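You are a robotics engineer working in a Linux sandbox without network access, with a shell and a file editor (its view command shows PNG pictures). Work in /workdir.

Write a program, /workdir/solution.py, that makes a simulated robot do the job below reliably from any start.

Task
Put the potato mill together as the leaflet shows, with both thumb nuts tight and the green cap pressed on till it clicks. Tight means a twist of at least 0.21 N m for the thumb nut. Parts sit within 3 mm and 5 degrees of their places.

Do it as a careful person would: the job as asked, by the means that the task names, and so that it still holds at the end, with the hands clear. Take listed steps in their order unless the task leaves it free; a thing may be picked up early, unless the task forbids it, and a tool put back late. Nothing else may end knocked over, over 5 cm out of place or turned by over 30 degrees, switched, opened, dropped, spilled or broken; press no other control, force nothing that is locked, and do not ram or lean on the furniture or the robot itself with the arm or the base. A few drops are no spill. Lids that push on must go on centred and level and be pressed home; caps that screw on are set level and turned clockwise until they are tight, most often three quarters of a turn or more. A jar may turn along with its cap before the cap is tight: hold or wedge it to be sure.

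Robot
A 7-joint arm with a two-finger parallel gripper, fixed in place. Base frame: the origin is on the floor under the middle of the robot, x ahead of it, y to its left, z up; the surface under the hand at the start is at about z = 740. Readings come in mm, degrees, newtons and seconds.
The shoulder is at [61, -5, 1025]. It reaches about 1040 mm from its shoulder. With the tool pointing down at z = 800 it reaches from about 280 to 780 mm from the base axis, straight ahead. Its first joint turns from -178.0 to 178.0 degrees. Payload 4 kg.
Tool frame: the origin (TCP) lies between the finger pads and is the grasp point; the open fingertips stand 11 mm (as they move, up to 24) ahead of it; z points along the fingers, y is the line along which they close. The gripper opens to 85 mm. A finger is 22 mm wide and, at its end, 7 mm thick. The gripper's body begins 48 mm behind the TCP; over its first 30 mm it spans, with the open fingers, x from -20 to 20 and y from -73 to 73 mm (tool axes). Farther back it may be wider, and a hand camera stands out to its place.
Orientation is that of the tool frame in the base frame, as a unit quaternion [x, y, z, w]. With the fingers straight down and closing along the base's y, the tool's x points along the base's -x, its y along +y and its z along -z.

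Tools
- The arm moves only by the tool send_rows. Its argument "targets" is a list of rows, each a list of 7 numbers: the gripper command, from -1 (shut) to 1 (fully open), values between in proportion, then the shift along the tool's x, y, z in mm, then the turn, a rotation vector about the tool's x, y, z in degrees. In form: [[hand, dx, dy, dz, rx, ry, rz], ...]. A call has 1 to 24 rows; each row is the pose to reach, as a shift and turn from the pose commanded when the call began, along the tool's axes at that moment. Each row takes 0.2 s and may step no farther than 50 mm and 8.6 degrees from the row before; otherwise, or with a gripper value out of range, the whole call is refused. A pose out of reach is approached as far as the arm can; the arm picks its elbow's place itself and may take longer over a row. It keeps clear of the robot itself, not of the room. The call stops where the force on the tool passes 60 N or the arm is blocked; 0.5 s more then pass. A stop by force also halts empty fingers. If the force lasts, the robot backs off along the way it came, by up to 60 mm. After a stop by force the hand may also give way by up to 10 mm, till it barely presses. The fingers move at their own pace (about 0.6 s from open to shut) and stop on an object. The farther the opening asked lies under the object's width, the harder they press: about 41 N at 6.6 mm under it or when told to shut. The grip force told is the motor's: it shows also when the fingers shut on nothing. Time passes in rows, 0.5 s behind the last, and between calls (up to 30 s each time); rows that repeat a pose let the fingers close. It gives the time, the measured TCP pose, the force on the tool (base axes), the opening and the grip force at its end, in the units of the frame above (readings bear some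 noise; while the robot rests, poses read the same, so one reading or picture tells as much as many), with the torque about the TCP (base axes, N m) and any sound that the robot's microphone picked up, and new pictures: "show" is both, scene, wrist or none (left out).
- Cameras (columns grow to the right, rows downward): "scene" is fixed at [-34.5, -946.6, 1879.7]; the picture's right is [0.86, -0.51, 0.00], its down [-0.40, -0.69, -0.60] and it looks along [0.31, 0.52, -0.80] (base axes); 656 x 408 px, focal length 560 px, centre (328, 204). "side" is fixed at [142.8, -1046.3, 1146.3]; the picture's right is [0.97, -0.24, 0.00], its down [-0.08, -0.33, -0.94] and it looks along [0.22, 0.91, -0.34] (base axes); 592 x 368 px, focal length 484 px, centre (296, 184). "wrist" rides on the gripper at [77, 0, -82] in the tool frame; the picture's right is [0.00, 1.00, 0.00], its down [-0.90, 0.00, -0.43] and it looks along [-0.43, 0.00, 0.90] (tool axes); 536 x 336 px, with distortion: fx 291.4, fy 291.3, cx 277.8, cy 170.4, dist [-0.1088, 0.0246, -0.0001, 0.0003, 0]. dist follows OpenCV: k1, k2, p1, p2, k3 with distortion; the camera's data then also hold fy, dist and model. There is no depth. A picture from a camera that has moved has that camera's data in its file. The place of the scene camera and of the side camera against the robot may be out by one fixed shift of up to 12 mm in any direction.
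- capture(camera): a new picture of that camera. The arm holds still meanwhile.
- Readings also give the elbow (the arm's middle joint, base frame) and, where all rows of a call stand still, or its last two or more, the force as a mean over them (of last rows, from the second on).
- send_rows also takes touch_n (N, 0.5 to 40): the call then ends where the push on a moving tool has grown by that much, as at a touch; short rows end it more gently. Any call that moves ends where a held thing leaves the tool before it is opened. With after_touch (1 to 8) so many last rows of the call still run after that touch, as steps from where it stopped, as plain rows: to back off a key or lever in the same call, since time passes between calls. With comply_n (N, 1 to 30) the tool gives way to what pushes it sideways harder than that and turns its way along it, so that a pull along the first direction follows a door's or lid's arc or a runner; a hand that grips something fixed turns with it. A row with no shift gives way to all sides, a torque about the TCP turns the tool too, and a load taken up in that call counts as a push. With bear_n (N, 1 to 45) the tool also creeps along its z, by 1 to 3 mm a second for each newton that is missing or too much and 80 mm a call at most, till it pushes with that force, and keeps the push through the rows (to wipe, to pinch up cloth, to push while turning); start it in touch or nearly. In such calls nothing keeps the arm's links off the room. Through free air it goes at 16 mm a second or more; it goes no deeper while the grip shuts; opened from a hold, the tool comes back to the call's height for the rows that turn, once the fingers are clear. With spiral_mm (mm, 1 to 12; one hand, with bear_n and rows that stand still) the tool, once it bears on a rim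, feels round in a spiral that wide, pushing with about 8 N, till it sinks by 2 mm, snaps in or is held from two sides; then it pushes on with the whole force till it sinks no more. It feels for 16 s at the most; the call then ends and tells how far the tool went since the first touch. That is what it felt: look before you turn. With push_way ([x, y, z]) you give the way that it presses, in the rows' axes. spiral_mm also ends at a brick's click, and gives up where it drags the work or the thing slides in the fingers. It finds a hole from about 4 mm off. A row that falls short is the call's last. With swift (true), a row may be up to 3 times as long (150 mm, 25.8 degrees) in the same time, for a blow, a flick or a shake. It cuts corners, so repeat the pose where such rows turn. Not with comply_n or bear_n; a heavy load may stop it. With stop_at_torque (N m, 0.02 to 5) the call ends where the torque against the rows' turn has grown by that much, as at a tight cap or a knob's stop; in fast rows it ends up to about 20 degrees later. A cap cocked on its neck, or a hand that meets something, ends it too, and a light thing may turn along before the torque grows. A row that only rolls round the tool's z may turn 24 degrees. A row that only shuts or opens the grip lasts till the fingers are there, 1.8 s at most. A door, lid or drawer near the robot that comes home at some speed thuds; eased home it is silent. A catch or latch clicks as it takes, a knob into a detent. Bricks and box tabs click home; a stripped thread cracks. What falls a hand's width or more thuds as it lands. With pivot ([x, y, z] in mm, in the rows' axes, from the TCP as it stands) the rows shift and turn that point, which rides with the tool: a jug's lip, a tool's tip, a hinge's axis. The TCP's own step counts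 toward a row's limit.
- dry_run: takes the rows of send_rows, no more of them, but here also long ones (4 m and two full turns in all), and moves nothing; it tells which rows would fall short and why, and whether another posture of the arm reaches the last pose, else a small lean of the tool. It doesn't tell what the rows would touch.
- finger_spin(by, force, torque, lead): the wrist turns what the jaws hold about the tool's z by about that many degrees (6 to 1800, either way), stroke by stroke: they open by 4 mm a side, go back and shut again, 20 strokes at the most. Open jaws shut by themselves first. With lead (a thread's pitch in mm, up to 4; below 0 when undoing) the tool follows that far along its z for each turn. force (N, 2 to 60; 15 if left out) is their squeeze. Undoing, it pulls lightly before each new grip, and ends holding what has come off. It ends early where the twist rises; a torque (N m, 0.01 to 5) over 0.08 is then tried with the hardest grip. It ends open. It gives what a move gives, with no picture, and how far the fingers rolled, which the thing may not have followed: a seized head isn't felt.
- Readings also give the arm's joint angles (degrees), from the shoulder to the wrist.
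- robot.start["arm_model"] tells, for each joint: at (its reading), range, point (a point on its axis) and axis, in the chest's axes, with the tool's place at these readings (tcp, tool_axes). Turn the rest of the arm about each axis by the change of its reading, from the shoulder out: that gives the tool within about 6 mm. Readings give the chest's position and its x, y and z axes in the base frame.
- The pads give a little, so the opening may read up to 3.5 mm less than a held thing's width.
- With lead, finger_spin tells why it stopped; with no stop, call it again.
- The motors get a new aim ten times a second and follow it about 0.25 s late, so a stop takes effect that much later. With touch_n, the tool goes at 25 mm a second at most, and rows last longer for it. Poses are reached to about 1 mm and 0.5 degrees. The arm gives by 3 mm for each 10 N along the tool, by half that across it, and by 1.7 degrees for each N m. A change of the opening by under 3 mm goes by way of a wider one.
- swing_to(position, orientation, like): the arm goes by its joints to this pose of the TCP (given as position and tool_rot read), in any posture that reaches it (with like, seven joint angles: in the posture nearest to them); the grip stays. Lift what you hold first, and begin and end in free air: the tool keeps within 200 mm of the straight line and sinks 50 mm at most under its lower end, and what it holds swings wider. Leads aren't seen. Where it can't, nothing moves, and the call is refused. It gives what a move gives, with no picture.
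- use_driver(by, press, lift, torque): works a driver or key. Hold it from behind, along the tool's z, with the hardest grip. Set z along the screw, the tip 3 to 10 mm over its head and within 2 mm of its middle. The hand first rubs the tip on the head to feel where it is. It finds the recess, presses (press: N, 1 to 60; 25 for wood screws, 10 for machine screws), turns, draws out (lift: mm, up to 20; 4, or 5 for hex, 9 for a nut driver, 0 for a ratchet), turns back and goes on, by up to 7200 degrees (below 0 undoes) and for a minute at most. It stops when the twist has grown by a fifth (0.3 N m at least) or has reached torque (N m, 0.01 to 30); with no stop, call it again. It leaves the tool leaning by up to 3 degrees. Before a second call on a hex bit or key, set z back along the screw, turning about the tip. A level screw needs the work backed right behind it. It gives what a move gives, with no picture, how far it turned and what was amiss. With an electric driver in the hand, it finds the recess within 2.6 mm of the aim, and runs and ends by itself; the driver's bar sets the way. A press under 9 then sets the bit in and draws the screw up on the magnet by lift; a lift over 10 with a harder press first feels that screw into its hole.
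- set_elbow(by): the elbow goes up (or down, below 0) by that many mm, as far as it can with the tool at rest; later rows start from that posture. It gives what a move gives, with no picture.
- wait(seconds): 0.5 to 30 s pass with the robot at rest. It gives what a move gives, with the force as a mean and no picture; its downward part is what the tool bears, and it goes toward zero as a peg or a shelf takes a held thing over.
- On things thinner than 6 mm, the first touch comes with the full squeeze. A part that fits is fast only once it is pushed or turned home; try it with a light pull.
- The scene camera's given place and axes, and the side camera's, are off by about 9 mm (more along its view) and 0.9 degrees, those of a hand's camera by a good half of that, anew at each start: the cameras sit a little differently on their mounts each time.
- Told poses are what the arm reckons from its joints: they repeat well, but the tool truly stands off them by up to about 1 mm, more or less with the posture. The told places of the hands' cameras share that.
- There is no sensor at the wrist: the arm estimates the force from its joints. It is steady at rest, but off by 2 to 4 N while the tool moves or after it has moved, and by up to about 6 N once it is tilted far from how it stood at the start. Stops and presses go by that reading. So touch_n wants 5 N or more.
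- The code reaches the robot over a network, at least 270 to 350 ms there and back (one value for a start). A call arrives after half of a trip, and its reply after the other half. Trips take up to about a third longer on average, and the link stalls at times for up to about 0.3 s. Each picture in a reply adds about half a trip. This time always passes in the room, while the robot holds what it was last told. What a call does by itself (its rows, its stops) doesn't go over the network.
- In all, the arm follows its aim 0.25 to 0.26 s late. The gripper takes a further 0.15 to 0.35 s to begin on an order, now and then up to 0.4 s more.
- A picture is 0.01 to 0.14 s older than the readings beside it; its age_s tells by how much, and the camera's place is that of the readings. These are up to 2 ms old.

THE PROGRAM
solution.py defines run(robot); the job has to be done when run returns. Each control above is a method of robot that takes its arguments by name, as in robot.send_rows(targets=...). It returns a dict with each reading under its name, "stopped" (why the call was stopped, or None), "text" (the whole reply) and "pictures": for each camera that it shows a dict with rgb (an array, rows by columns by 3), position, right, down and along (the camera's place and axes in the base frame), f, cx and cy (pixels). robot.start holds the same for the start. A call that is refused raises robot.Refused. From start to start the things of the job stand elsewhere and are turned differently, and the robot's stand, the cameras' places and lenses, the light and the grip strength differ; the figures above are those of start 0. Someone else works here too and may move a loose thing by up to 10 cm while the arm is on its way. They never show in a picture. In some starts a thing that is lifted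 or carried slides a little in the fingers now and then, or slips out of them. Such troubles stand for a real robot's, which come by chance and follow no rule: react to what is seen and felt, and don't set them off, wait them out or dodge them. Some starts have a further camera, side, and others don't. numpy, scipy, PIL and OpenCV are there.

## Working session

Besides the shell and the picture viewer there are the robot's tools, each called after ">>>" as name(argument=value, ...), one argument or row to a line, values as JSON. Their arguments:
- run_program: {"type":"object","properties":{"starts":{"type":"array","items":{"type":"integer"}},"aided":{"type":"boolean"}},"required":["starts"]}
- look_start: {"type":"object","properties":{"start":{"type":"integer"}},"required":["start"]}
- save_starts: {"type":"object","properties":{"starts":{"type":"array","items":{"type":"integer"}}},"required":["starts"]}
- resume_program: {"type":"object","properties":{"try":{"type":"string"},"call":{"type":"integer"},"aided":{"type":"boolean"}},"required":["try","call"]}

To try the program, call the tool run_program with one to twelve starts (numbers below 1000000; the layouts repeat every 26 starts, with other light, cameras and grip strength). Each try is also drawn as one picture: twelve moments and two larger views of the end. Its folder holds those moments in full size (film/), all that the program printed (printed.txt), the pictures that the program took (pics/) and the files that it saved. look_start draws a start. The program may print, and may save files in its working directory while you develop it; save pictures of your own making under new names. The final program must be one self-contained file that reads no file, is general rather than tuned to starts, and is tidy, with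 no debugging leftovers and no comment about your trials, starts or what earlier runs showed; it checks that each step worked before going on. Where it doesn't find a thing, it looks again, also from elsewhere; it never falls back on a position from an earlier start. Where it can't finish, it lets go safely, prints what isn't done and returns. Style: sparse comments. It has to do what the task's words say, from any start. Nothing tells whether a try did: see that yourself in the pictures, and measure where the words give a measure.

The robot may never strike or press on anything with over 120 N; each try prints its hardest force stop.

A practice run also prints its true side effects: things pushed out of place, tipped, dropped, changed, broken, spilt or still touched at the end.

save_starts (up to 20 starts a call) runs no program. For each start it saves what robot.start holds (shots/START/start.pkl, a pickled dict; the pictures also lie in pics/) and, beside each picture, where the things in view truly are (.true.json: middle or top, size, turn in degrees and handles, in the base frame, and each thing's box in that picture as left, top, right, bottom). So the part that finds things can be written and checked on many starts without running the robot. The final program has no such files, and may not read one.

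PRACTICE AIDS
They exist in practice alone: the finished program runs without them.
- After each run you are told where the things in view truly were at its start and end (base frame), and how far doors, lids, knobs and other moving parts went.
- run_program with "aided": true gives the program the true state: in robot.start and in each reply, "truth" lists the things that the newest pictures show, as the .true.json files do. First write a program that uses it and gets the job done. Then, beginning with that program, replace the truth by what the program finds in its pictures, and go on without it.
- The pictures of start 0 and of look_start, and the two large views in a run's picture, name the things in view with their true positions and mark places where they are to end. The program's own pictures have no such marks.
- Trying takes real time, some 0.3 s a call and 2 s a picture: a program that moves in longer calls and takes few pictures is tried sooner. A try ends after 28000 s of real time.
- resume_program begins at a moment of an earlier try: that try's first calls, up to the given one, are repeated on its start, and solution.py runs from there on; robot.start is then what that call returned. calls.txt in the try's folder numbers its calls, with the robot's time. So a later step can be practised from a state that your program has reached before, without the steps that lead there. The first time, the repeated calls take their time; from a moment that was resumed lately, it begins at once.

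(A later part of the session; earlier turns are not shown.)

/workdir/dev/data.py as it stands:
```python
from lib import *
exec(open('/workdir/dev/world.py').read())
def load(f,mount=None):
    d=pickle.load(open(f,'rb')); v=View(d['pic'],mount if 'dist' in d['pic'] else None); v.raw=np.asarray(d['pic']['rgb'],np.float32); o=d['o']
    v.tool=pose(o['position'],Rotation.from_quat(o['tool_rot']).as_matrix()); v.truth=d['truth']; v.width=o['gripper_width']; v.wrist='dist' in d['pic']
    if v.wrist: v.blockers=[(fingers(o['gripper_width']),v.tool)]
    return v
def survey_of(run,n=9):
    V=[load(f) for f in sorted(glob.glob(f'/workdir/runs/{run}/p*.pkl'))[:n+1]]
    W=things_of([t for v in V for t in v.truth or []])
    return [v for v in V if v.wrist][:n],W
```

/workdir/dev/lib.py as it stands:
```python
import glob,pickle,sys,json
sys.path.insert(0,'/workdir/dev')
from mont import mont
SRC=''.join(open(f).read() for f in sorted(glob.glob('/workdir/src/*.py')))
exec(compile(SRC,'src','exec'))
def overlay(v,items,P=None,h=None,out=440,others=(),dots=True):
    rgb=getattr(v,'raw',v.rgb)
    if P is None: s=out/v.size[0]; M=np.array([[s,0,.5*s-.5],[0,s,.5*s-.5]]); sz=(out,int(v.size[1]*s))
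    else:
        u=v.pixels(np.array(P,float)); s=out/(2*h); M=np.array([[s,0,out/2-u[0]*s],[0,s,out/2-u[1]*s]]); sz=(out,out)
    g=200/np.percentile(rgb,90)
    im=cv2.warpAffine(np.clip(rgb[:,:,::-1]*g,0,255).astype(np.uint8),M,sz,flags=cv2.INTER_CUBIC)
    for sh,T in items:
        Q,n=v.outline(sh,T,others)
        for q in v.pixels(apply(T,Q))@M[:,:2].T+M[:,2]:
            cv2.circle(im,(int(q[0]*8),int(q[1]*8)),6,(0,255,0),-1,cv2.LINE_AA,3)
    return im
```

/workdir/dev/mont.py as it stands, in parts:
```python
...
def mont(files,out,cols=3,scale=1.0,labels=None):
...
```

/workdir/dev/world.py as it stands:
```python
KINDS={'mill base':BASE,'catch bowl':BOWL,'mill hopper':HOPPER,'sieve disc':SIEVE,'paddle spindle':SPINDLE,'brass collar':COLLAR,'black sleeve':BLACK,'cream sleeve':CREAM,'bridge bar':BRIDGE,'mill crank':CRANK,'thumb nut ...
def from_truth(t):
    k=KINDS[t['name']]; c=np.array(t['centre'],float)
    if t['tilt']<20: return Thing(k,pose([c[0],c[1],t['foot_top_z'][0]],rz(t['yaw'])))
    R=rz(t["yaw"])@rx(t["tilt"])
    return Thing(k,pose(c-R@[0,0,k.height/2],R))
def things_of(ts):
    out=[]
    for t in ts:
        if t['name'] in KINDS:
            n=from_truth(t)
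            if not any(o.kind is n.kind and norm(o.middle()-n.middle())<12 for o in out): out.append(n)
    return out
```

>>> run_program(
  starts=[0,1,6],
  aided=true,
)

```text
start 0: the program ran to its end; ended at 783 s after 330 calls; force stops 0; side effects: none; picture: runs/011_start0/film.png
truly, at the start (base frame, mm): mill base middle [440.0, -166.0, 821.0], turned -85.0 degrees; catch bowl middle [285.0, 186.0, 766.0], turned -26.0 degrees; mill hopper middle [505.0, 189.0, 766.0], turned -161.0 degrees; sieve disc middle [246.0, -359.0, 749.0], turned 101.0 degrees; paddle spindle middle [222.0, -105.0, 788.0], turned 73.0 degrees; brass collar middle [418.0, -561.0, 752.0], turned -116.0 degrees; black sleeve middle [570.0, -433.0, 770.0], turned -127.0 degrees; cream sleeve middle [572.0, -205.0, 766.0], turned -85.0 degrees; black sleeve middle [331.0, -244.0, 770.0], turned -90.0 degrees; cream sleeve middle [555.0, -277.0, 766.0], turned 80.0 degrees; bridge bar middle [279.0, -95.0, 746.0], turned -89.0 degrees; mill crank middle [313.0, -484.0, 765.0], turned -156.0 degrees; thumb nut middle [339.0, -552.0, 747.0], turned -86.0 degrees; thumb nut middle [588.0, -518.0, 747.0], turned 164.0 degrees; end cap middle [375.0, -381.0, 749.0], turned 49.0 degrees; leaflet middle [709.0, -142.0, 873.0], turned -88.0 degrees
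truly, at the end (base frame, mm): mill base middle [437.0, -165.0, 821.0], turned -84.0 degrees; catch bowl middle [435.0, -165.0, 784.0], turned -58.0 degrees; mill hopper middle [438.0, -164.0, 844.0], turned 96.0 degrees; sieve disc middle [437.0, -165.0, 831.0], turned 164.0 degrees; paddle spindle middle [437.0, -166.0, 872.0], turned 96.0 degrees; brass collar middle [437.0, -165.0, 865.0], turned -82.0 degrees; black sleeve middle [427.0, -72.0, 788.0], turned -119.0 degrees; cream sleeve middle [427.0, -71.0, 852.0], turned -94.0 degrees; black sleeve middle [447.0, -258.0, 788.0], turned -84.0 degrees; cream sleeve middle [448.0, -258.0, 852.0], turned 48.0 degrees; bridge bar middle [438.0, -165.0, 884.0], turned -83.0 degrees; mill crank middle [313.0, -484.0, 765.0], turned -156.0 degrees; thumb nut middle [448.0, -259.0, 897.0], turned -155.0 degrees; thumb nut middle [427.0, -72.0, 905.0], turned -75.0 degrees; end cap middle [375.0, -381.0, 749.0], turned 49.0 degrees; leaflet middle [709.0, -142.0, 873.0], turned -88.0 degrees
failed gave up

start 1: the program ran to its end; ended at 987 s after 343 calls; force stops 0; side effects: none; picture: runs/011_start1/film.png
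truly, at the start (base frame, mm): mill base middle [55.0, 479.0, 821.0], turned -21.0 degrees; catch bowl middle [-178.0, 339.0, 766.0], turned -93.0 degrees; mill hopper middle [-252.0, 534.0, 766.0], turned -24.0 degrees; sieve disc middle [307.0, 342.0, 749.0], turned -4.0 degrees; paddle spindle middle [147.0, 306.0, 799.0], turned -82.0 degrees; brass collar middle [236.0, 534.0, 752.0], turned 71.0 degrees; black sleeve middle [228.0, 319.0, 770.0], turned -84.0 degrees; cream sleeve middle [439.0, 372.0, 766.0], turned -124.0 degrees; black sleeve middle [395.0, 310.0, 770.0], turned -165.0 degrees; cream sleeve middle [481.0, 531.0, 776.0], turned 54.0 degrees; bridge bar middle [89.0, 308.0, 746.0], turned 1.0 degrees; mill crank middle [393.0, 439.0, 765.0], turned 4.0 degrees; thumb nut middle [520.0, 338.0, 747.0], turned 104.0 degrees; thumb nut middle [496.0, 421.0, 747.0], turned -5.0 degrees; end cap middle [-88.0, 293.0, 749.0], turned 179.0 degrees; parts stand middle [391.0, 563.0, 756.0], turned -1.0 degrees
truly, at the end (base frame, mm): mill base middle [55.0, 478.0, 821.0], turned -21.0 degrees; catch bowl middle [55.0, 478.0, 784.0], turned -67.0 degrees; mill hopper middle [55.0, 478.0, 844.0], turned -21.0 degrees; sieve disc middle [55.0, 477.0, 831.0], turned 10.0 degrees; paddle spindle middle [55.0, 478.0, 872.0], turned -19.0 degrees; brass collar middle [55.0, 477.0, 865.0], turned 86.0 degrees; black sleeve middle [-33.0, 512.0, 788.0], turned -16.0 degrees; cream sleeve middle [-34.0, 512.0, 852.0], turned -16.0 degrees; black sleeve middle [142.0, 445.0, 788.0], turned -108.0 degrees; cream sleeve middle [142.0, 446.0, 852.0], turned 144.0 degrees; bridge bar middle [55.0, 478.0, 884.0], turned 159.0 degrees; mill crank middle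 [54.0, 479.0, 919.0], turned 163.0 degrees; thumb nut middle [-33.0, 512.0, 898.0], turned -101.0 degrees; thumb nut middle [143.0, 445.0, 897.0], turned 151.0 degrees; end cap middle [55.0, 479.0, 918.0], turned -177.0 degrees; leaflet middle [120.0, 753.0, 873.0], turned 3.0 degrees

start 6: the program ran to its end; ended at 1080 s after 347 calls; force stops 0; side effects: none; picture: runs/011_start6/film.png
truly, at the start (base frame, mm): mill base middle [47.0, 468.0, 821.0], turned -9.0 degrees; catch bowl middle [-192.0, 389.0, 766.0], turned -45.0 degrees; mill hopper middle [-302.0, 601.0, 766.0], turned 9.0 degrees; sieve disc middle [270.0, 305.0, 749.0], turned 40.0 degrees; paddle spindle middle [-23.0, 617.0, 788.0], turned -169.0 degrees; brass collar middle [482.0, 428.0, 752.0], turned 15.0 degrees; black sleeve middle [126.0, 599.0, 770.0], turned -132.0 degrees; cream sleeve middle [-17.0, 349.0, 766.0], turned 157.0 degrees; black sleeve middle [252.0, 499.0, 780.0], turned -114.0 degrees; cream sleeve middle [177.0, 598.0, 766.0], turned -67.0 degrees; bridge bar middle [68.0, 292.0, 746.0], turned 176.0 degrees; mill crank middle [416.0, 339.0, 765.0], turned -179.0 degrees; thumb nut middle [417.0, 273.0, 747.0], turned 40.0 degrees; thumb nut middle [223.0, 414.0, 747.0], turned 117.0 degrees; end cap middle [67.0, 620.0, 749.0], turned -77.0 degrees; parts stand middle [335.0, 553.0, 756.0], turned 15.0 degrees
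truly, at the end (base frame, mm): mill base middle [47.0, 468.0, 821.0], turned -9.0 degrees; catch bowl middle [46.0, 468.0, 784.0], turned 7.0 degrees; mill hopper middle [46.0, 468.0, 844.0], turned -8.0 degrees; sieve disc middle [47.0, 468.0, 831.0], turned 61.0 degrees; paddle spindle middle [47.0, 468.0, 872.0], turned 171.0 degrees; brass collar middle [47.0, 467.0, 865.0], turned 36.0 degrees; black sleeve middle [-46.0, 482.0, 788.0], turned -32.0 degrees; cream sleeve middle [-46.0, 482.0, 852.0], turned 111.0 degrees; black sleeve middle [140.0, 455.0, 788.0], turned -77.0 degrees; cream sleeve middle [140.0, 454.0, 852.0], turned -144.0 degrees; bridge bar middle [47.0, 469.0, 884.0], turned 172.0 degrees; mill crank middle [49.0, 467.0, 919.0], turned -8.0 degrees; thumb nut middle [140.0, 454.0, 897.0], turned -76.0 degrees; thumb nut middle [-46.0, 482.0, 897.0], turned -103.0 degrees; end cap middle [47.0, 468.0, 919.0], turned -36.0 degrees; leaflet middle [45.0, 759.0, 873.0], turned 0.0 degrees
```

```bash
cd /workdir; sed -n '/===== thumb nut/,$p' runs/011_start1/log.txt | cut -c1-330 | grep -v 'capture' | grep -E -v '^  #[0-9]+ (send_rows \{.n|swing)' | head -70
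```

```text
===== thumb nut 241 None
pick thumb nut lean 0.0 support 0.85 moved [-0.1, 1.3, 0.0] TRUE-est [0.0, 1.8, -0.5] c [496.0, 421.0, 747.0] yaw -5.0/145.0 tilt 0/0.0 foot [740.0, 755.0]
  #248 send_rows {'touch_n': 9, 'n': 8, 'to': [0.0, 0.1, 0.0, 27.9, -0.0, -0.1, 0.4]} t 461.0 p [496.6, 420.6, 767.4] F [1, 0, 0] w 43.3 q [44, 56, 1, 69, -1, 55, -78]  
at grasp [0.13, -0.58, -0.08] [0.03, 0.11, 0.06]
width 30.0 29
in hand 0.88 shift [-1.6, 0.37, 0.63] turn [0.22, -1.29, 0.0] TRUE-est [-2.1, 2.5, 1.2] c [162.0, 431.0, 932.0] yaw 174.0/-35.6 tilt 1/1.4 foot [924.0, 940.0]
mate 0.85 [-0.59, 0.78, -0.1] [0.02, 0.02, -0.08] TRUE-est [-1.3, 2.2, 0.2] c [55.0, 479.0, 821.0] yaw -21.0/-20.9 tilt 0/0.1 foot [740.0, 902.0]
in hand 0.87 shift [-0.04, 0.0, 0.05] turn [0.04, -0.13, 0.0] TRUE-est [-1.9, 2.2, 1.5] c [142.0, 445.0, 923.0] yaw 174.0/-35.9 tilt 1/0.1 foot [915.0, 930.0]
mate 0.95 [0.03, 0.01, -0.0] [0.0, -0.02, -0.04] TRUE-est [-1.3, 2.2, 0.2] c [55.0, 479.0, 821.0] yaw -21.0/-21.0 tilt 0/0.1 foot [740.0, 902.0]
before entry [0.77, 0.17, -0.21]
  #258 send_rows {'touch_n': 10, 'n': 8, 'to': [-1.0, 0.2, -0.6, 10.8, -0.0, -0.0, 0.0]} t 483.3 p [143.4, 444.8, 924.6] F [3, -1, 4] w 30.0 q [77, 26, -2, 97, -1, 57, 66]  
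  #259 send_rows {'touch_n': 18, 'n': 2, 'to': [-1.0, 0.8, 0.0, 0.7, 0.0, 0.2, 0.0]} t 484.5 p [143.4, 444.8, 924.6] F [4, -2, 6] w 30.0 q [77, 26, -2, 96, 0, 57, 66]  
  #260 send_rows {'touch_n': 12, 'n': 5, 'to': [-1.0, 0.7, 0.0, 6.7, 0.0, 0.1, -0.1]} t 486.5 p [143.4, 444.8, 924.5] F [4, 0, 2] w 30.0 q [77, 26, -2, 97, -1, 57, 66] stopped in row 5: the force on the tool changed by as much as was asked; the commanded pose now lies on the row's line, as far along as the tool got 
down stopped in row 5: the force on the tool changed by as much as was asked; the commanded pose now lies on the row's line, as far along as the tool got left 6.59 rise 12.11 [0.67, -0.53]
  #262 finger_spin {'by': 1800, 'force': 15, 'torque': 0.35, 'lead': 1.25} t 550.0 p [143.3, 444.4, 920.2] F [-1, 0, 1] w 44.7 q [70, 27, -12, 97, 5, 56, -30]  fingers rolled: 810.0 | strokes: 6
  #264 finger_spin {'by': 1800, 'force': 15, 'torque': 0.35, 'lead': 1.25} t 618.1 p [143.6, 444.1, 916.4] F [0, 1, 1] w 44.7 q [85, 26, 10, 98, -6, 55, -160]  fingers rolled: 860.0 | strokes: 6
  #266 finger_spin {'by': 1800, 'force': 15, 'torque': 0.35, 'lead': 1.25} t 673.0 p [143.9, 444.6, 914.9] F [0, 0, 2] w 44.7 q [75, 27, -5, 98, 2, 55, -95] the twist at the wrist rose to the torque asked for fingers rolled: 501.0 | strokes: 5 | stopped: the twist at the wrist rose to the torque asked for
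placed 0.83 [-1.31, -0.12, 0.0] TRUE-est [0.2, 1.9, -0.2] c [143.0, 445.0, 897.0] yaw 151.0/-36.0 tilt 0/0.1 foot [890.0, 905.0]
===== thumb nut 270 None
pick thumb nut lean 0.0 support 0.83 moved [0.51, 0.45, 0.0] TRUE-est [0.1, 2.4, -0.5] c [520.0, 338.0, 747.0] yaw 104.0/-121.0 tilt 0/0.0 foot [740.0, 755.0]
  #277 send_rows {'touch_n': 9, 'n': 9, 'to': [0.0, -0.4, -0.9, 28.4, 0.4, -0.0, -0.2]} t 693.9 p [519.7, 336.9, 767.1] F [0, -1, 1] w 42.8 q [35, 52, -2, 79, 2, 49, 22]  
at grasp [-0.12, 0.17, 0.11] [0.1, 0.06, 0.18]
width 28.8 29
in hand 0.86 shift [-0.59, 0.46, 0.16] turn [-0.4, -0.87, -0.0] TRUE-est [-1.8, 1.8, 0.2] c [-15.0, 500.0, 931.0] yaw -171.0/-36.1 tilt 1/1.3 foot [923.0, 939.0]
mate 0.94 [0.34, -0.63, -0.04] [-0.04, -0.02, 0.14] TRUE-est [-1.6, 2.8, 0.2] c [55.0, 479.0, 821.0] yaw -21.0/-20.8 tilt 0/0.1 foot [740.0, 902.0]
in hand 0.85 shift [-0.02, 0.02, 0.02] turn [-0.2, -0.02, -0.0] TRUE-est [-1.3, 2.1, 0.2] c [-33.0, 512.0, 921.0] yaw -171.0/-35.6 tilt 1/0.3 foot [914.0, 929.0]
mate 0.95 [0.09, -0.02, 0.09] [0.01, 0.01, -0.01] TRUE-est [-1.7, 2.8, 0.1] c [55.0, 479.0, 821.0] yaw -21.0/-20.9 tilt 0/0.1 foot [740.0, 902.0]
before entry [0.31, 0.13, 0.37]
  #287 send_rows {'touch_n': 10, 'n': 9, 'to': [-1.0, -0.0, -0.1, 11.4, -0.1, -0.1, -0.3]} t 711.4 p [-31.0, 511.1, 924.0] F [0, -1, 4] w 28.8 q [94, 35, -8, 82, 4, 64, 42]  
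  #288 send_rows {'touch_n': 18, 'n': 2, 'to': [-1.0, -0.1, 0.0, 0.5, -0.2, -0.0, 0.3]} t 712.7 p [-31.1, 510.9, 923.9] F [-1, -1, 4] w 28.8 q [95, 34, -8, 82, 4, 63, 41]  
  #289 send_rows {'touch_n': 12, 'n': 5, 'to': [-1.0, -0.2, 0.3, 6.4, 0.3, -0.1, -0.2]} t 714.5 p [-31.1, 510.9, 923.7] F [0, -6, 14] w 28.8 q [95, 34, -8, 82, 4, 63, 41]  
down None left 6.24 rise 11.98 [-0.19, -0.17]
  #291 finger_spin {'by': 1800, 'force': 15, 'torque': 0.35, 'lead': 1.25} t 779.5 p [-32.3, 511.7, 920.9] F [-1, -2, 1] w 44.1 q [87, 37, -21, 81, 12, 64, 14]  fingers rolled: 560.0 | strokes: 7
  #293 finger_spin {'by': 1800, 'force': 15, 'torque': 0.35, 'lead': 1.25} t 840.5 p [-32.0, 511.6, 917.7] F [0, -1, 1] w 44.1 q [94, 35, -9, 83, 5, 62, -50]  fingers rolled: 790.0 | strokes: 5
  #295 finger_spin {'by': 1800, 'force': 15, 'torque': 0.35, 'lead': 1.25} t 900.6 p [-32.1, 511.4, 914.5] F [0, -1, 1] w 44.1 q [96, 35, -6, 84, 3, 61, -69]  fingers rolled: 740.0 | strokes: 5
placed 0.86 [-1.49, -0.51, 0.0] TRUE-est [-0.4, 2.7, 0.6] c [-33.0, 512.0, 898.0] yaw -101.0/-35.9 tilt 0/0.1 foot [890.0, 905.0]
===== crank 299 None
pick crank lean 0.0 support 0.75 moved [0.38, 0.83, 0.0] TRUE-est [-0.1, 2.5, 0.0] c [393.0, 439.0, 765.0] yaw 4.0/4.2 tilt 0/0.0 foot [740.0, 790.0]
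  #306 send_rows {'touch_n': 9, 'n': 9, 'to': [-0.2, 0.2, 0.6, 29.0, -0.0, 0.1, -0.1]} t 917.0 p [393.7, 437.7, 766.5] F [-1, -1, 2] w 35.9 q [53, 50, 0, 84, 0, 46, -49]  
at grasp [0.74, 0.18, 0.03] [-0.35, 0.22, 0.07]
width 22.1 21.5
in hand 0.8 shift [-0.49, 0.41, 0.08] turn [0.21, -0.02, -0.07] TRUE-est [-1.3, 1.4, 0.6] c [56.0, 478.0, 967.0] yaw 159.0/159.0 tilt 0/0.4 foot [942.0, 992.0]
mate 0.53 [-0.14, 0.08, 0.0] [-0.02, 0.02, 0.78] TRUE-est [-0.8, 1.4, -0.7] c [55.0, 478.0, 872.0] yaw -21.0/159.7 tilt 0/0.4 foot [825.0, 920.0]
in hand 0.79 shift [0.05, 0.03, 0.01] turn [-0.13, 0.07, -0.03] TRUE-est [-1.5, 1.9, 0.7] c [54.0, 478.0, 958.0] yaw 160.0/159.5 tilt 1/0.5 foot [932.0, 984.0]
mate 0.5 [0.02, 0.03, 0.0] [-0.0, 0.0, 0.1] TRUE-est [-0.8, 1.4, -0.7] c [55.0, 478.0, 872.0] yaw -21.0/159.8 tilt 0/0.4 foot [825.0, 920.0]
before entry [-0.36, 0.05, -0.1]
  #316 send_rows {'touch_n': 10, 'n': 8, 'to': [-1.0, -0.4, -0.0, 10.9, 0.1, -0.0, 0.2]} t 937.1 p [55.1, 478.2, 940.1] F [0, -1, -2] w 22.1 q [90, 28, -1, 90, 1, 62, 68]  
  #317 send_rows {'touch_n': 18, 'n': 4, 'to': [-1.0, 0.3, -0.3, 13.3, 0.1, -0.0, -0.3]} t 938.7 p [54.8, 478.2, 926.4] F [0, 0, 0] w 22.1 q [90, 29, 0, 91, 0, 60, 70]  
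  #318 send_rows {'touch_n': 12, 'n': 4, 'to': [-1.0, 0.1, -0.1, 5.6, -0.4, -0.1, 0.3]} t 940.4 p [54.6, 478.3, 920.9] F [0, -1, 0] w 22.1 q [91, 29, 0, 92, 0, 58, 69]  
down None left 0.12 rise 25.82 [-0.06, 0.15]
placed 0.74 [-0.24, 0.36, 0.0] TRUE-est [-1.7, 2.0, -0.4] c [54.0, 479.0, 919.0] yaw 159.0/159.1 tilt 1/0.0 foot [892.0, 946.0]
===== cap 321 None
pick cap lean -12.0 support 0.76 moved [-0.06, -0.57, 0.0] TRUE-est [-0.9, 2.2, 0.0] c [-88.0, 293.0, 749.0] yaw 179.0/-121.0 tilt 0/0.0 foot [740.0, 758.0]
  #327 send_rows {'touch_n': 9, 'n': 9, 'to': [-0.2, -0.0, -0.2, 28.0, 0.1, 0.2, 0.0]} t 960.3 p [-85.9, 296.0, 769.5] F [0, -1, 2] w 33.6 q [88, 40, -27, 121, 15, 30, -65]  
at grasp [-0.07, -0.32, -0.08] [0.39, 0.35, -0.04]
width 19.1 20
in hand 0.69 shift [-1.08, 0.49, 1.69] turn [-0.13, -1.3, 0.02] TRUE-est [-0.6, 3.4, 2.0] c [47.0, 458.0, 952.0] yaw -171.0/-110.8 tilt 0/1.3 foot [942.0, 961.0]
mate 0.86 [-0.16, -0.66, 0.0] [0.19, -0.14, -0.91] TRUE-est [-0.5, 2.2, -0.7] c [55.0, 478.0, 872.0] yaw -21.0/158.9 tilt 0/0.2 foot [825.0, 920.0]
in hand 0.71 shift [-0.51, 0.07, 1.14] turn [-0.15, 1.05, 0.03] TRUE-est [-0.2, 4.5, 2.4] c [55.0, 480.0, 943.0] yaw -172.0/-111.3 tilt 1/0.9 foot [934.0, 952.0]
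mate 0.82 [-0.05, -0.06, 0.0] [-0.1, 0.04, -0.1] TRUE-est [-0.5, 2.1, -0.7] c [55.0, 478.0, 872.0] yaw -21.0/158.8 tilt 0/0.2 foot [825.0, 920.0]
before entry [0.38, -0.66, -0.29]
  #337 send_rows {'touch_n': 10, 'n': 8, 'to': [-1.0, 2.6, -0.5, 10.4, 0.1, -0.1, 0.2]} t 976.8 p [57.1, 482.5, 945.3] F [0, -3, 0] w 19.1 q [86, 36, -2, 76, -3, 79, -18]  
  #338 send_rows {'touch_n': 18, 'n': 2, 'to': [-1.0, 0.5, 0.2, -1.4, -0.0, 0.1, 0.2]} t 978.0 p [57.1, 483.4, 945.6] F [0, -2, -1] w 19.1 q [86, 36, -2, 75, -3, 79, -18]  
  #339 send_rows {'touch_n': 12, 'n': 4, 'to': [-1.0, 1.0, 0.6, 4.9, -0.2, 0.3, 0.2]} t 979.7 p [57.7, 483.5, 943.0] F [-1, -4, 2] w 19.5 q [86, 36, -2, 76, -3, 79, -18]  
down None left 2.43 rise 11.82 [0.08, 0.34]
  #340 send_rows {'bear_n': 30, 'n': 8, 'to': [-1.0, 0.0, 0.0, 0.0, 0.0, 0.0, 0.0]} t 982.1 p [57.3, 483.2, 932.8] F [2, -4, 28] w 19.5 q [86, 36, -2, 78, -3, 75, -18]  heard: snap
placed 0.62 [-0.23, -0.02, 0.0] TRUE-est [-0.4, 3.1, 0.6] c [55.0, 479.0, 918.0] yaw -177.0/-110.9 tilt 2/0.1 foot [909.0, 927.0]
real 2004.65 cpu 16.62
```

```bash
cd /workdir && sed -n '/===== bridge/,$p' runs/011_start0/log.txt | cut -c1-330 | grep -v 'capture' | grep -E -v '^  #[0-9]+ (send_rows \{.n|swing)' | head -70
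```

```text
===== bridge 232 None
pick bridge lean -24.0 support 0.92 moved [-0.37, -0.89, 0.0] TRUE-est [-0.6, 0.7, 0.0] c [279.0, -95.0, 746.0] yaw -89.0/91.0 tilt 0/0.0 foot [740.0, 752.0]
  #239 send_rows {'touch_n': 9, 'n': 9, 'to': [-0.3, -0.6, 0.2, 28.4, -0.1, -0.3, -0.1]} t 434.6 p [278.0, -62.5, 769.5] F [0, -1, 1] w 30.8 q [-45, 36, -6, 136, -33, 27, -17]  
at grasp [-0.55, -0.28, 0.18] [0.14, 0.25, 0.1]
width 17.9 17
in hand 0.91 shift [0.18, 0.42, 0.17] turn [0.23, -0.06, 0.08] TRUE-est [-1.0, 0.7, -0.2] c [439.0, -165.0, 947.0] yaw -85.0/94.8 tilt 0/0.3 foot [941.0, 954.0]
mate 0.0 [0.0, 0.0, 0.0] [0.0, 0.0, 0.0] TRUE-est [-1.0, 0.4, 0.7] c [440.0, -166.0, 821.0] yaw -85.0/-85.0 tilt 0/0.1 foot [740.0, 902.0]
in hand 0.9 shift [0.03, -0.05, -0.12] turn [0.26, 0.12, -0.09] TRUE-est [-1.0, 0.6, 0.1] c [440.0, -166.0, 938.0] yaw -85.0/95.2 tilt 0/0.4 foot [931.0, 945.0]
mate 0.0 [0.0, 0.0, 0.0] [0.0, 0.0, 0.0] TRUE-est [-1.0, 0.4, 0.7] c [440.0, -166.0, 821.0] yaw -85.0/-85.0 tilt 0/0.1 foot [740.0, 902.0]
before entry [-0.44, 0.24, -0.14]
  #249 send_rows {'touch_n': 10, 'n': 8, 'to': [-1.0, 4.6, -0.5, 9.8, -0.0, -0.3, 0.2]} t 450.3 p [437.2, -133.2, 942.3] F [0, 0, 0] w 17.9 q [-34, 29, -1, 94, -19, 74, -44]  
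  #250 send_rows {'touch_n': 18, 'n': 7, 'to': [-1.0, 12.1, -0.2, 26.9, -0.5, 0.3, -0.0]} t 452.5 p [437.2, -133.7, 912.2] F [1, -2, -1] w 17.9 q [-34, 31, 0, 96, -19, 70, -42]  
  #251 send_rows {'touch_n': 12, 'n': 4, 'to': [-1.0, 1.8, -0.2, 5.1, -0.2, -0.0, -0.2]} t 454.1 p [437.5, -133.4, 907.8] F [-1, -1, 1] w 17.9 q [-34, 32, 0, 96, -19, 70, -43]  
down None left 1.01 rise 42.35 [0.16, -0.16]
placed 0.89 [0.26, 0.45, 0.0] TRUE-est [-1.1, -0.1, 0.7] c [440.0, -166.0, 884.0] yaw -85.0/95.2 tilt 0/0.1 foot [878.0, 890.0]
===== thumb nut 254 None
pick thumb nut lean 0.0 support 0.83 moved [-0.08, -1.57, 0.0] TRUE-est [-0.9, 0.6, -0.5] c [339.0, -552.0, 747.0] yaw -86.0/154.0 tilt 0/0.0 foot [740.0, 755.0]
  #261 send_rows {'touch_n': 9, 'n': 9, 'to': [0.0, -0.3, 0.4, 28.3, 0.0, 0.1, -0.0]} t 472.6 p [338.5, -552.6, 767.4] F [0, -2, 1] w 43.3 q [-64, 58, 0, 66, 0, 56, 38]  
at grasp [0.03, 0.45, -0.49] [-0.03, 0.36, 0.02]
width 30.0 29
in hand 0.85 shift [-1.25, 0.33, 0.47] turn [-0.73, -0.48, -0.01] TRUE-est [-0.4, 0.1, 1.6] c [440.0, -238.0, 932.0] yaw -130.0/110.0 tilt 2/0.8 foot [924.0, 940.0]
mate 0.93 [0.05, 0.48, -0.28] [0.06, -0.04, 0.01] TRUE-est [-1.0, -0.0, 0.9] c [440.0, -166.0, 821.0] yaw -85.0/-85.0 tilt 0/0.2 foot [740.0, 902.0]
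in hand 0.86 shift [-0.02, 0.18, 0.01] turn [-0.52, -0.0, -0.01] TRUE-est [-0.7, -0.6, 1.5] c [449.0, -260.0, 922.0] yaw -130.0/110.0 tilt 1/0.3 foot [914.0, 930.0]
mate 0.93 [0.04, 0.23, 0.04] [-0.02, -0.01, 0.03] TRUE-est [-1.0, -0.3, 0.9] c [440.0, -166.0, 821.0] yaw -85.0/-84.9 tilt 0/0.2 foot [740.0, 902.0]
before entry [0.35, 0.01, 0.91]
  #271 send_rows {'touch_n': 10, 'n': 9, 'to': [-1.0, -0.4, 0.6, 11.9, 0.2, -0.4, 0.0]} t 491.4 p [448.0, -259.8, 924.1] F [-2, -1, 7] w 30.0 q [-34, 27, 2, 95, -2, 57, -34]  
  #272 send_rows {'touch_n': 18, 'n': 2, 'to': [-1.0, -0.0, 0.1, 1.8, -0.1, 0.2, 0.3]} t 492.7 p [448.0, -259.8, 924.1] F [-2, 0, 11] w 30.0 q [-33, 27, 2, 95, -2, 57, -34]  
  #273 send_rows {'touch_n': 12, 'n': 5, 'to': [-1.0, -0.1, 0.3, 7.8, -0.1, 0.2, -0.0]} t 494.6 p [448.2, -260.2, 922.0] F [-4, 2, 18] w 30.0 q [-33, 27, 2, 95, -2, 56, -35]  
down None left 5.7 rise 12.0 [0.25, -0.39]
  #275 finger_spin {'by': 1800, 'force': 15, 'torque': 0.35, 'lead': 1.25} t 558.9 p [448.2, -259.8, 917.3] F [0, -3, 0] w 44.5 q [4, 39, 63, 97, -38, 67, -172]  fingers rolled: 890.0 | strokes: 6
  #277 finger_spin {'by': 1800, 'force': 15, 'torque': 0.35, 'lead': 1.25} t 619.7 p [448.3, -259.9, 915.4] F [0, -3, 2] w 44.5 q [5, 41, 66, 97, -41, 68, -169]  fingers rolled: 720.0 | strokes: 5
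  #279 finger_spin {'by': 1800, 'force': 15, 'torque': 0.35, 'lead': 1.25} t 683.1 p [448.2, -260.1, 914.7] F [-3, -1, 2] w 44.1 q [-18, 29, 24, 96, -14, 57, -35] the twist at the wrist rose to the torque asked for fingers rolled: 553.0 | strokes: 6 | stopped: the twist at the wrist rose to the torque asked for
placed 0.86 [0.29, -0.55, 0.0] TRUE-est [-0.4, -0.1, 0.4] c [449.0, -260.0, 897.0] yaw -156.0/110.1 tilt 0/0.2 foot [890.0, 905.0]
===== thumb nut 283 None
pick thumb nut lean 12.0 support 0.8 moved [0.65, -1.09, 0.0] TRUE-est [-1.4, 0.3, -0.5] c [588.0, -518.0, 747.0] yaw 164.0/164.0 tilt 0/0.0 foot [740.0, 755.0]
  #290 send_rows {'touch_n': 9, 'n': 9, 'to': [0.0, -0.4, -0.5, 28.0, 0.1, 0.1, 0.1]} t 700.5 p [583.8, -516.2, 769.2] F [0, 0, 1] w 44.1 q [-48, 67, -1, 45, -6, 58, 34]  
at grasp [-0.62, -0.37, 0.18] [-0.05, -0.05, -0.05]
width 30.0 29
in hand 0.87 shift [-1.7, 0.17, 1.45] turn [0.84, -1.23, 0.19] TRUE-est [0.1, -0.1, 1.9] c [414.0, -58.0, 931.0] yaw 140.0/140.0 tilt 2/1.6 foot [923.0, 939.0]
mate 0.91 [-0.12, -0.8, -0.04] [-0.02, 0.02, 0.08] TRUE-est [-0.9, 0.5, 1.0] c [440.0, -166.0, 821.0] yaw -85.0/-84.9 tilt 0/0.2 foot [740.0, 902.0]
in hand 0.86 shift [0.53, 0.03, -0.24] turn [0.18, 1.24, 0.04] TRUE-est [-0.7, 0.6, 0.8] c [432.0, -73.0, 922.0] yaw 140.0/140.0 tilt 2/1.5 foot [914.0, 930.0]
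mate 0.94 [0.0, -0.06, 0.02] [-0.0, 0.01, -0.03] TRUE-est [-1.0, 0.5, 0.9] c [440.0, -166.0, 821.0] yaw -85.0/-84.9 tilt 0/0.2 foot [740.0, 902.0]
before entry [-0.24, -0.23, -0.44]
  #300 send_rows {'touch_n': 10, 'n': 8, 'to': [-1.0, -2.2, -0.5, 10.3, -0.1, -0.2, 0.5]} t 719.7 p [428.7, -69.7, 926.4] F [-2, -1, 6] w 30.0 q [-4, 12, 1, 120, 12, 40, -44]  
  #301 send_rows {'touch_n': 18, 'n': 2, 'to': [-1.0, 0.2, -0.2, 1.1, 0.1, -0.1, -0.0]} t 721.0 p [428.7, -69.7, 926.4] F [-3, -2, 8] w 30.0 q [-4, 12, 1, 120, 12, 40, -44]  
  #302 send_rows {'touch_n': 12, 'n': 5, 'to': [-1.0, -1.1, -0.3, 7.0, 0.2, -0.2, -0.1]} t 722.6 p [428.9, -70.0, 925.9] F [0, -1, 0] w 30.0 q [-4, 12, 0, 120, 11, 40, -43] stopped in row 4: the force on the tool changed by as much as was asked; the commanded pose now lies on the row's line, as far along as the tool got 
down stopped in row 4: the force on the tool changed by as much as was asked; the commanded pose now lies on the row's line, as far along as the tool got left 6.53 rise 12.07 [-0.24, -0.13]
  #304 finger_spin {'by': 1800, 'force': 15, 'torque': 0.35, 'lead': 1.25} t 748.2 p [423.2, -69.1, 937.7] F [0, -1, 4] w 0.0 q [39, 14, 52, 120, -6, 42, -43] the grip shut on nothing fingers rolled: 200.0 | strokes: 2 | stopped: the grip shut on nothing
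TROUBLE it slipped out of the fingers
relocated [432.0, -72.0, 904.5] [0.0, 0.0, 1.0]
pick thumb nut lean 0.0 support 0.85 moved [0.75, -0.81, 0.0] TRUE-est [-0.7, 0.8, 0.5] c [432.0, -72.0, 905.0] yaw -75.0/120.0 tilt 0/0.0 foot [897.0, 912.0]
  #313 send_rows {'touch_n': 9, 'n': 9, 'to': [0.0, 0.1, -1.0, 28.3, 0.1, -0.1, 0.3]} t 759.6 p [431.6, -72.0, 924.0] F [-2, 0, 2] w 42.9 q [24, 22, 47, 111, -19, 55, -28]  
at grasp [-0.51, -0.43, 0.36] [0.0, 0.0, 0.26]
width 28.9 29
TROUBLE it slipped out of the fingers
relocated [429.0, -72.0, 904.5] [0.0, 0.0, 1.0]
pick thumb nut lean 0.0 support 0.89 moved [1.25, -0.55, 0.0] TRUE-est [-1.3, 0.6, 0.5] c [429.0, -72.0, 905.0] yaw -75.0/135.0 tilt 0/0.0 foot [897.0, 912.0]
  #324 send_rows {'touch_n': 9, 'n': 8, 'to': [0.0, 0.2, 0.0, 27.4, -0.1, 0.0, -0.1]} t 775.2 p [428.9, -72.1, 924.5] F [0, -2, 2] w 42.9 q [21, 20, 43, 111, -17, 55, -15]  
at grasp [-0.12, 0.23, -0.23] [0.06, -0.15, 0.13]
width 30.0 29
TROUBLE it slipped out of the fingers
relocated [427.0, -72.0, 904.5] [0.0, 0.0, 1.0]
FAILED gave up
real 1342.45 cpu 16.9
```

```bash
cd /workdir && grep -H -E 'TROUBLE|real|=====' runs/011_start*/log.txt | grep -v '=====' ; grep -H TROUBLE runs/009*/log.txt runs/010*/log.txt; grep -H -E 'left the|heard' runs/0{09,10,11}*/log.txt | cut -c1-330; export OMP_NUM_THREADS=1; python - <<'E'
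import sys; sys.path.insert(0,'dev')
from data import *
ims=[];L=[]
for s in range(12):
    fs=sorted(glob.glob(f'runs/008_start{s}/p*.pkl'))
    V=[load(f) for f in fs]; V=[v for v in V if v.wrist]
    for i in (0,): ims.append(V[i].raw[:,:,::-1].astype(np.uint8)); L.append(f'{s}/{i}')
mont(ims,'view/a.png',4,.95,L)
E
```

```text
runs/011_start0/log.txt:TROUBLE it slipped out of the fingers
runs/011_start0/log.txt:TROUBLE it slipped out of the fingers
runs/011_start0/log.txt:TROUBLE it slipped out of the fingers
runs/011_start0/log.txt:TROUBLE it slipped out of the fingers
runs/011_start0/log.txt:real 1342.45 cpu 16.9
runs/011_start1/log.txt:real 2004.65 cpu 16.62
runs/011_start6/log.txt:real 2120.58 cpu 19.45
runs/010_start0/log.txt:TROUBLE it does not go on
runs/010_start1/log.txt:TROUBLE it is not where it was
runs/010_start1/log.txt:TROUBLE it does not go on
runs/010_start6/log.txt:TROUBLE it does not go on
runs/009_start0/log.txt:  #49 send_rows {'n': 6, 'to': [-1.0, -99.7, -0.2, -137.1, 0.0, 0.0, 0.0]} t 108.9 p [561.9, -440.3, 1000.6] F [2, 0, 3] w 0.0 q [-57, 55, 1, 38, -36, 90, -84] stopped in row 6: the held thing left the tool; the commanded pose is now the measured one joints allow a turn about the tool's z of: [90.0, -280.
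runs/011_start0/log.txt:  #117 send_rows {'n': 6, 'to': [-1.0, 1.0, 1.0, -169.8, 0.0, 0.0, 0.0]} t 229.2 p [245.2, -358.5, 970.4] F [1, -1, 1] w 0.0 q [-61, 17, 3, 101, -1, 62, -2] stopped in row 6: the held thing left the tool; the commanded pose is now the measured one 
runs/011_start0/log.txt:  #315 send_rows {'n': 5, 'to': [-1.0, 0.0, 0.1, -35.0, 0.0, 0.0, 0.0]} t 763.5 p [433.4, -73.3, 956.3] F [0, -2, 0] w 0.0 q [26, 19, 48, 108, -16, 60, -31] stopped in row 5: the held thing left the tool; the commanded pose is now the measured one 
runs/011_start0/log.txt:  #326 send_rows {'n': 5, 'to': [-1.0, 0.1, 0.2, -35.0, 0.0, 0.0, 0.0]} t 778.8 p [430.1, -72.4, 957.8] F [0, -1, 1] w 0.0 q [23, 17, 44, 108, -14, 60, -19] stopped in row 5: the held thing left the tool; the commanded pose is now the measured one 
runs/011_start1/log.txt:  #340 send_rows {'bear_n': 30, 'n': 8, 'to': [-1.0, 0.0, 0.0, 0.0, 0.0, 0.0, 0.0]} t 982.1 p [57.3, 483.2, 932.8] F [2, -4, 28] w 19.5 q [86, 36, -2, 78, -3, 75, -18]  heard: snap
runs/011_start6/log.txt:  #344 send_rows {'bear_n': 30, 'n': 8, 'to': [-1.0, 0.0, 0.0, 0.0, 0.0, 0.0, 0.0]} t 1074.2 p [47.8, 472.3, 931.4] F [0, -1, 30] w 19.2 q [89, 31, -3, 87, 0, 65, -10]  heard: snap
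```

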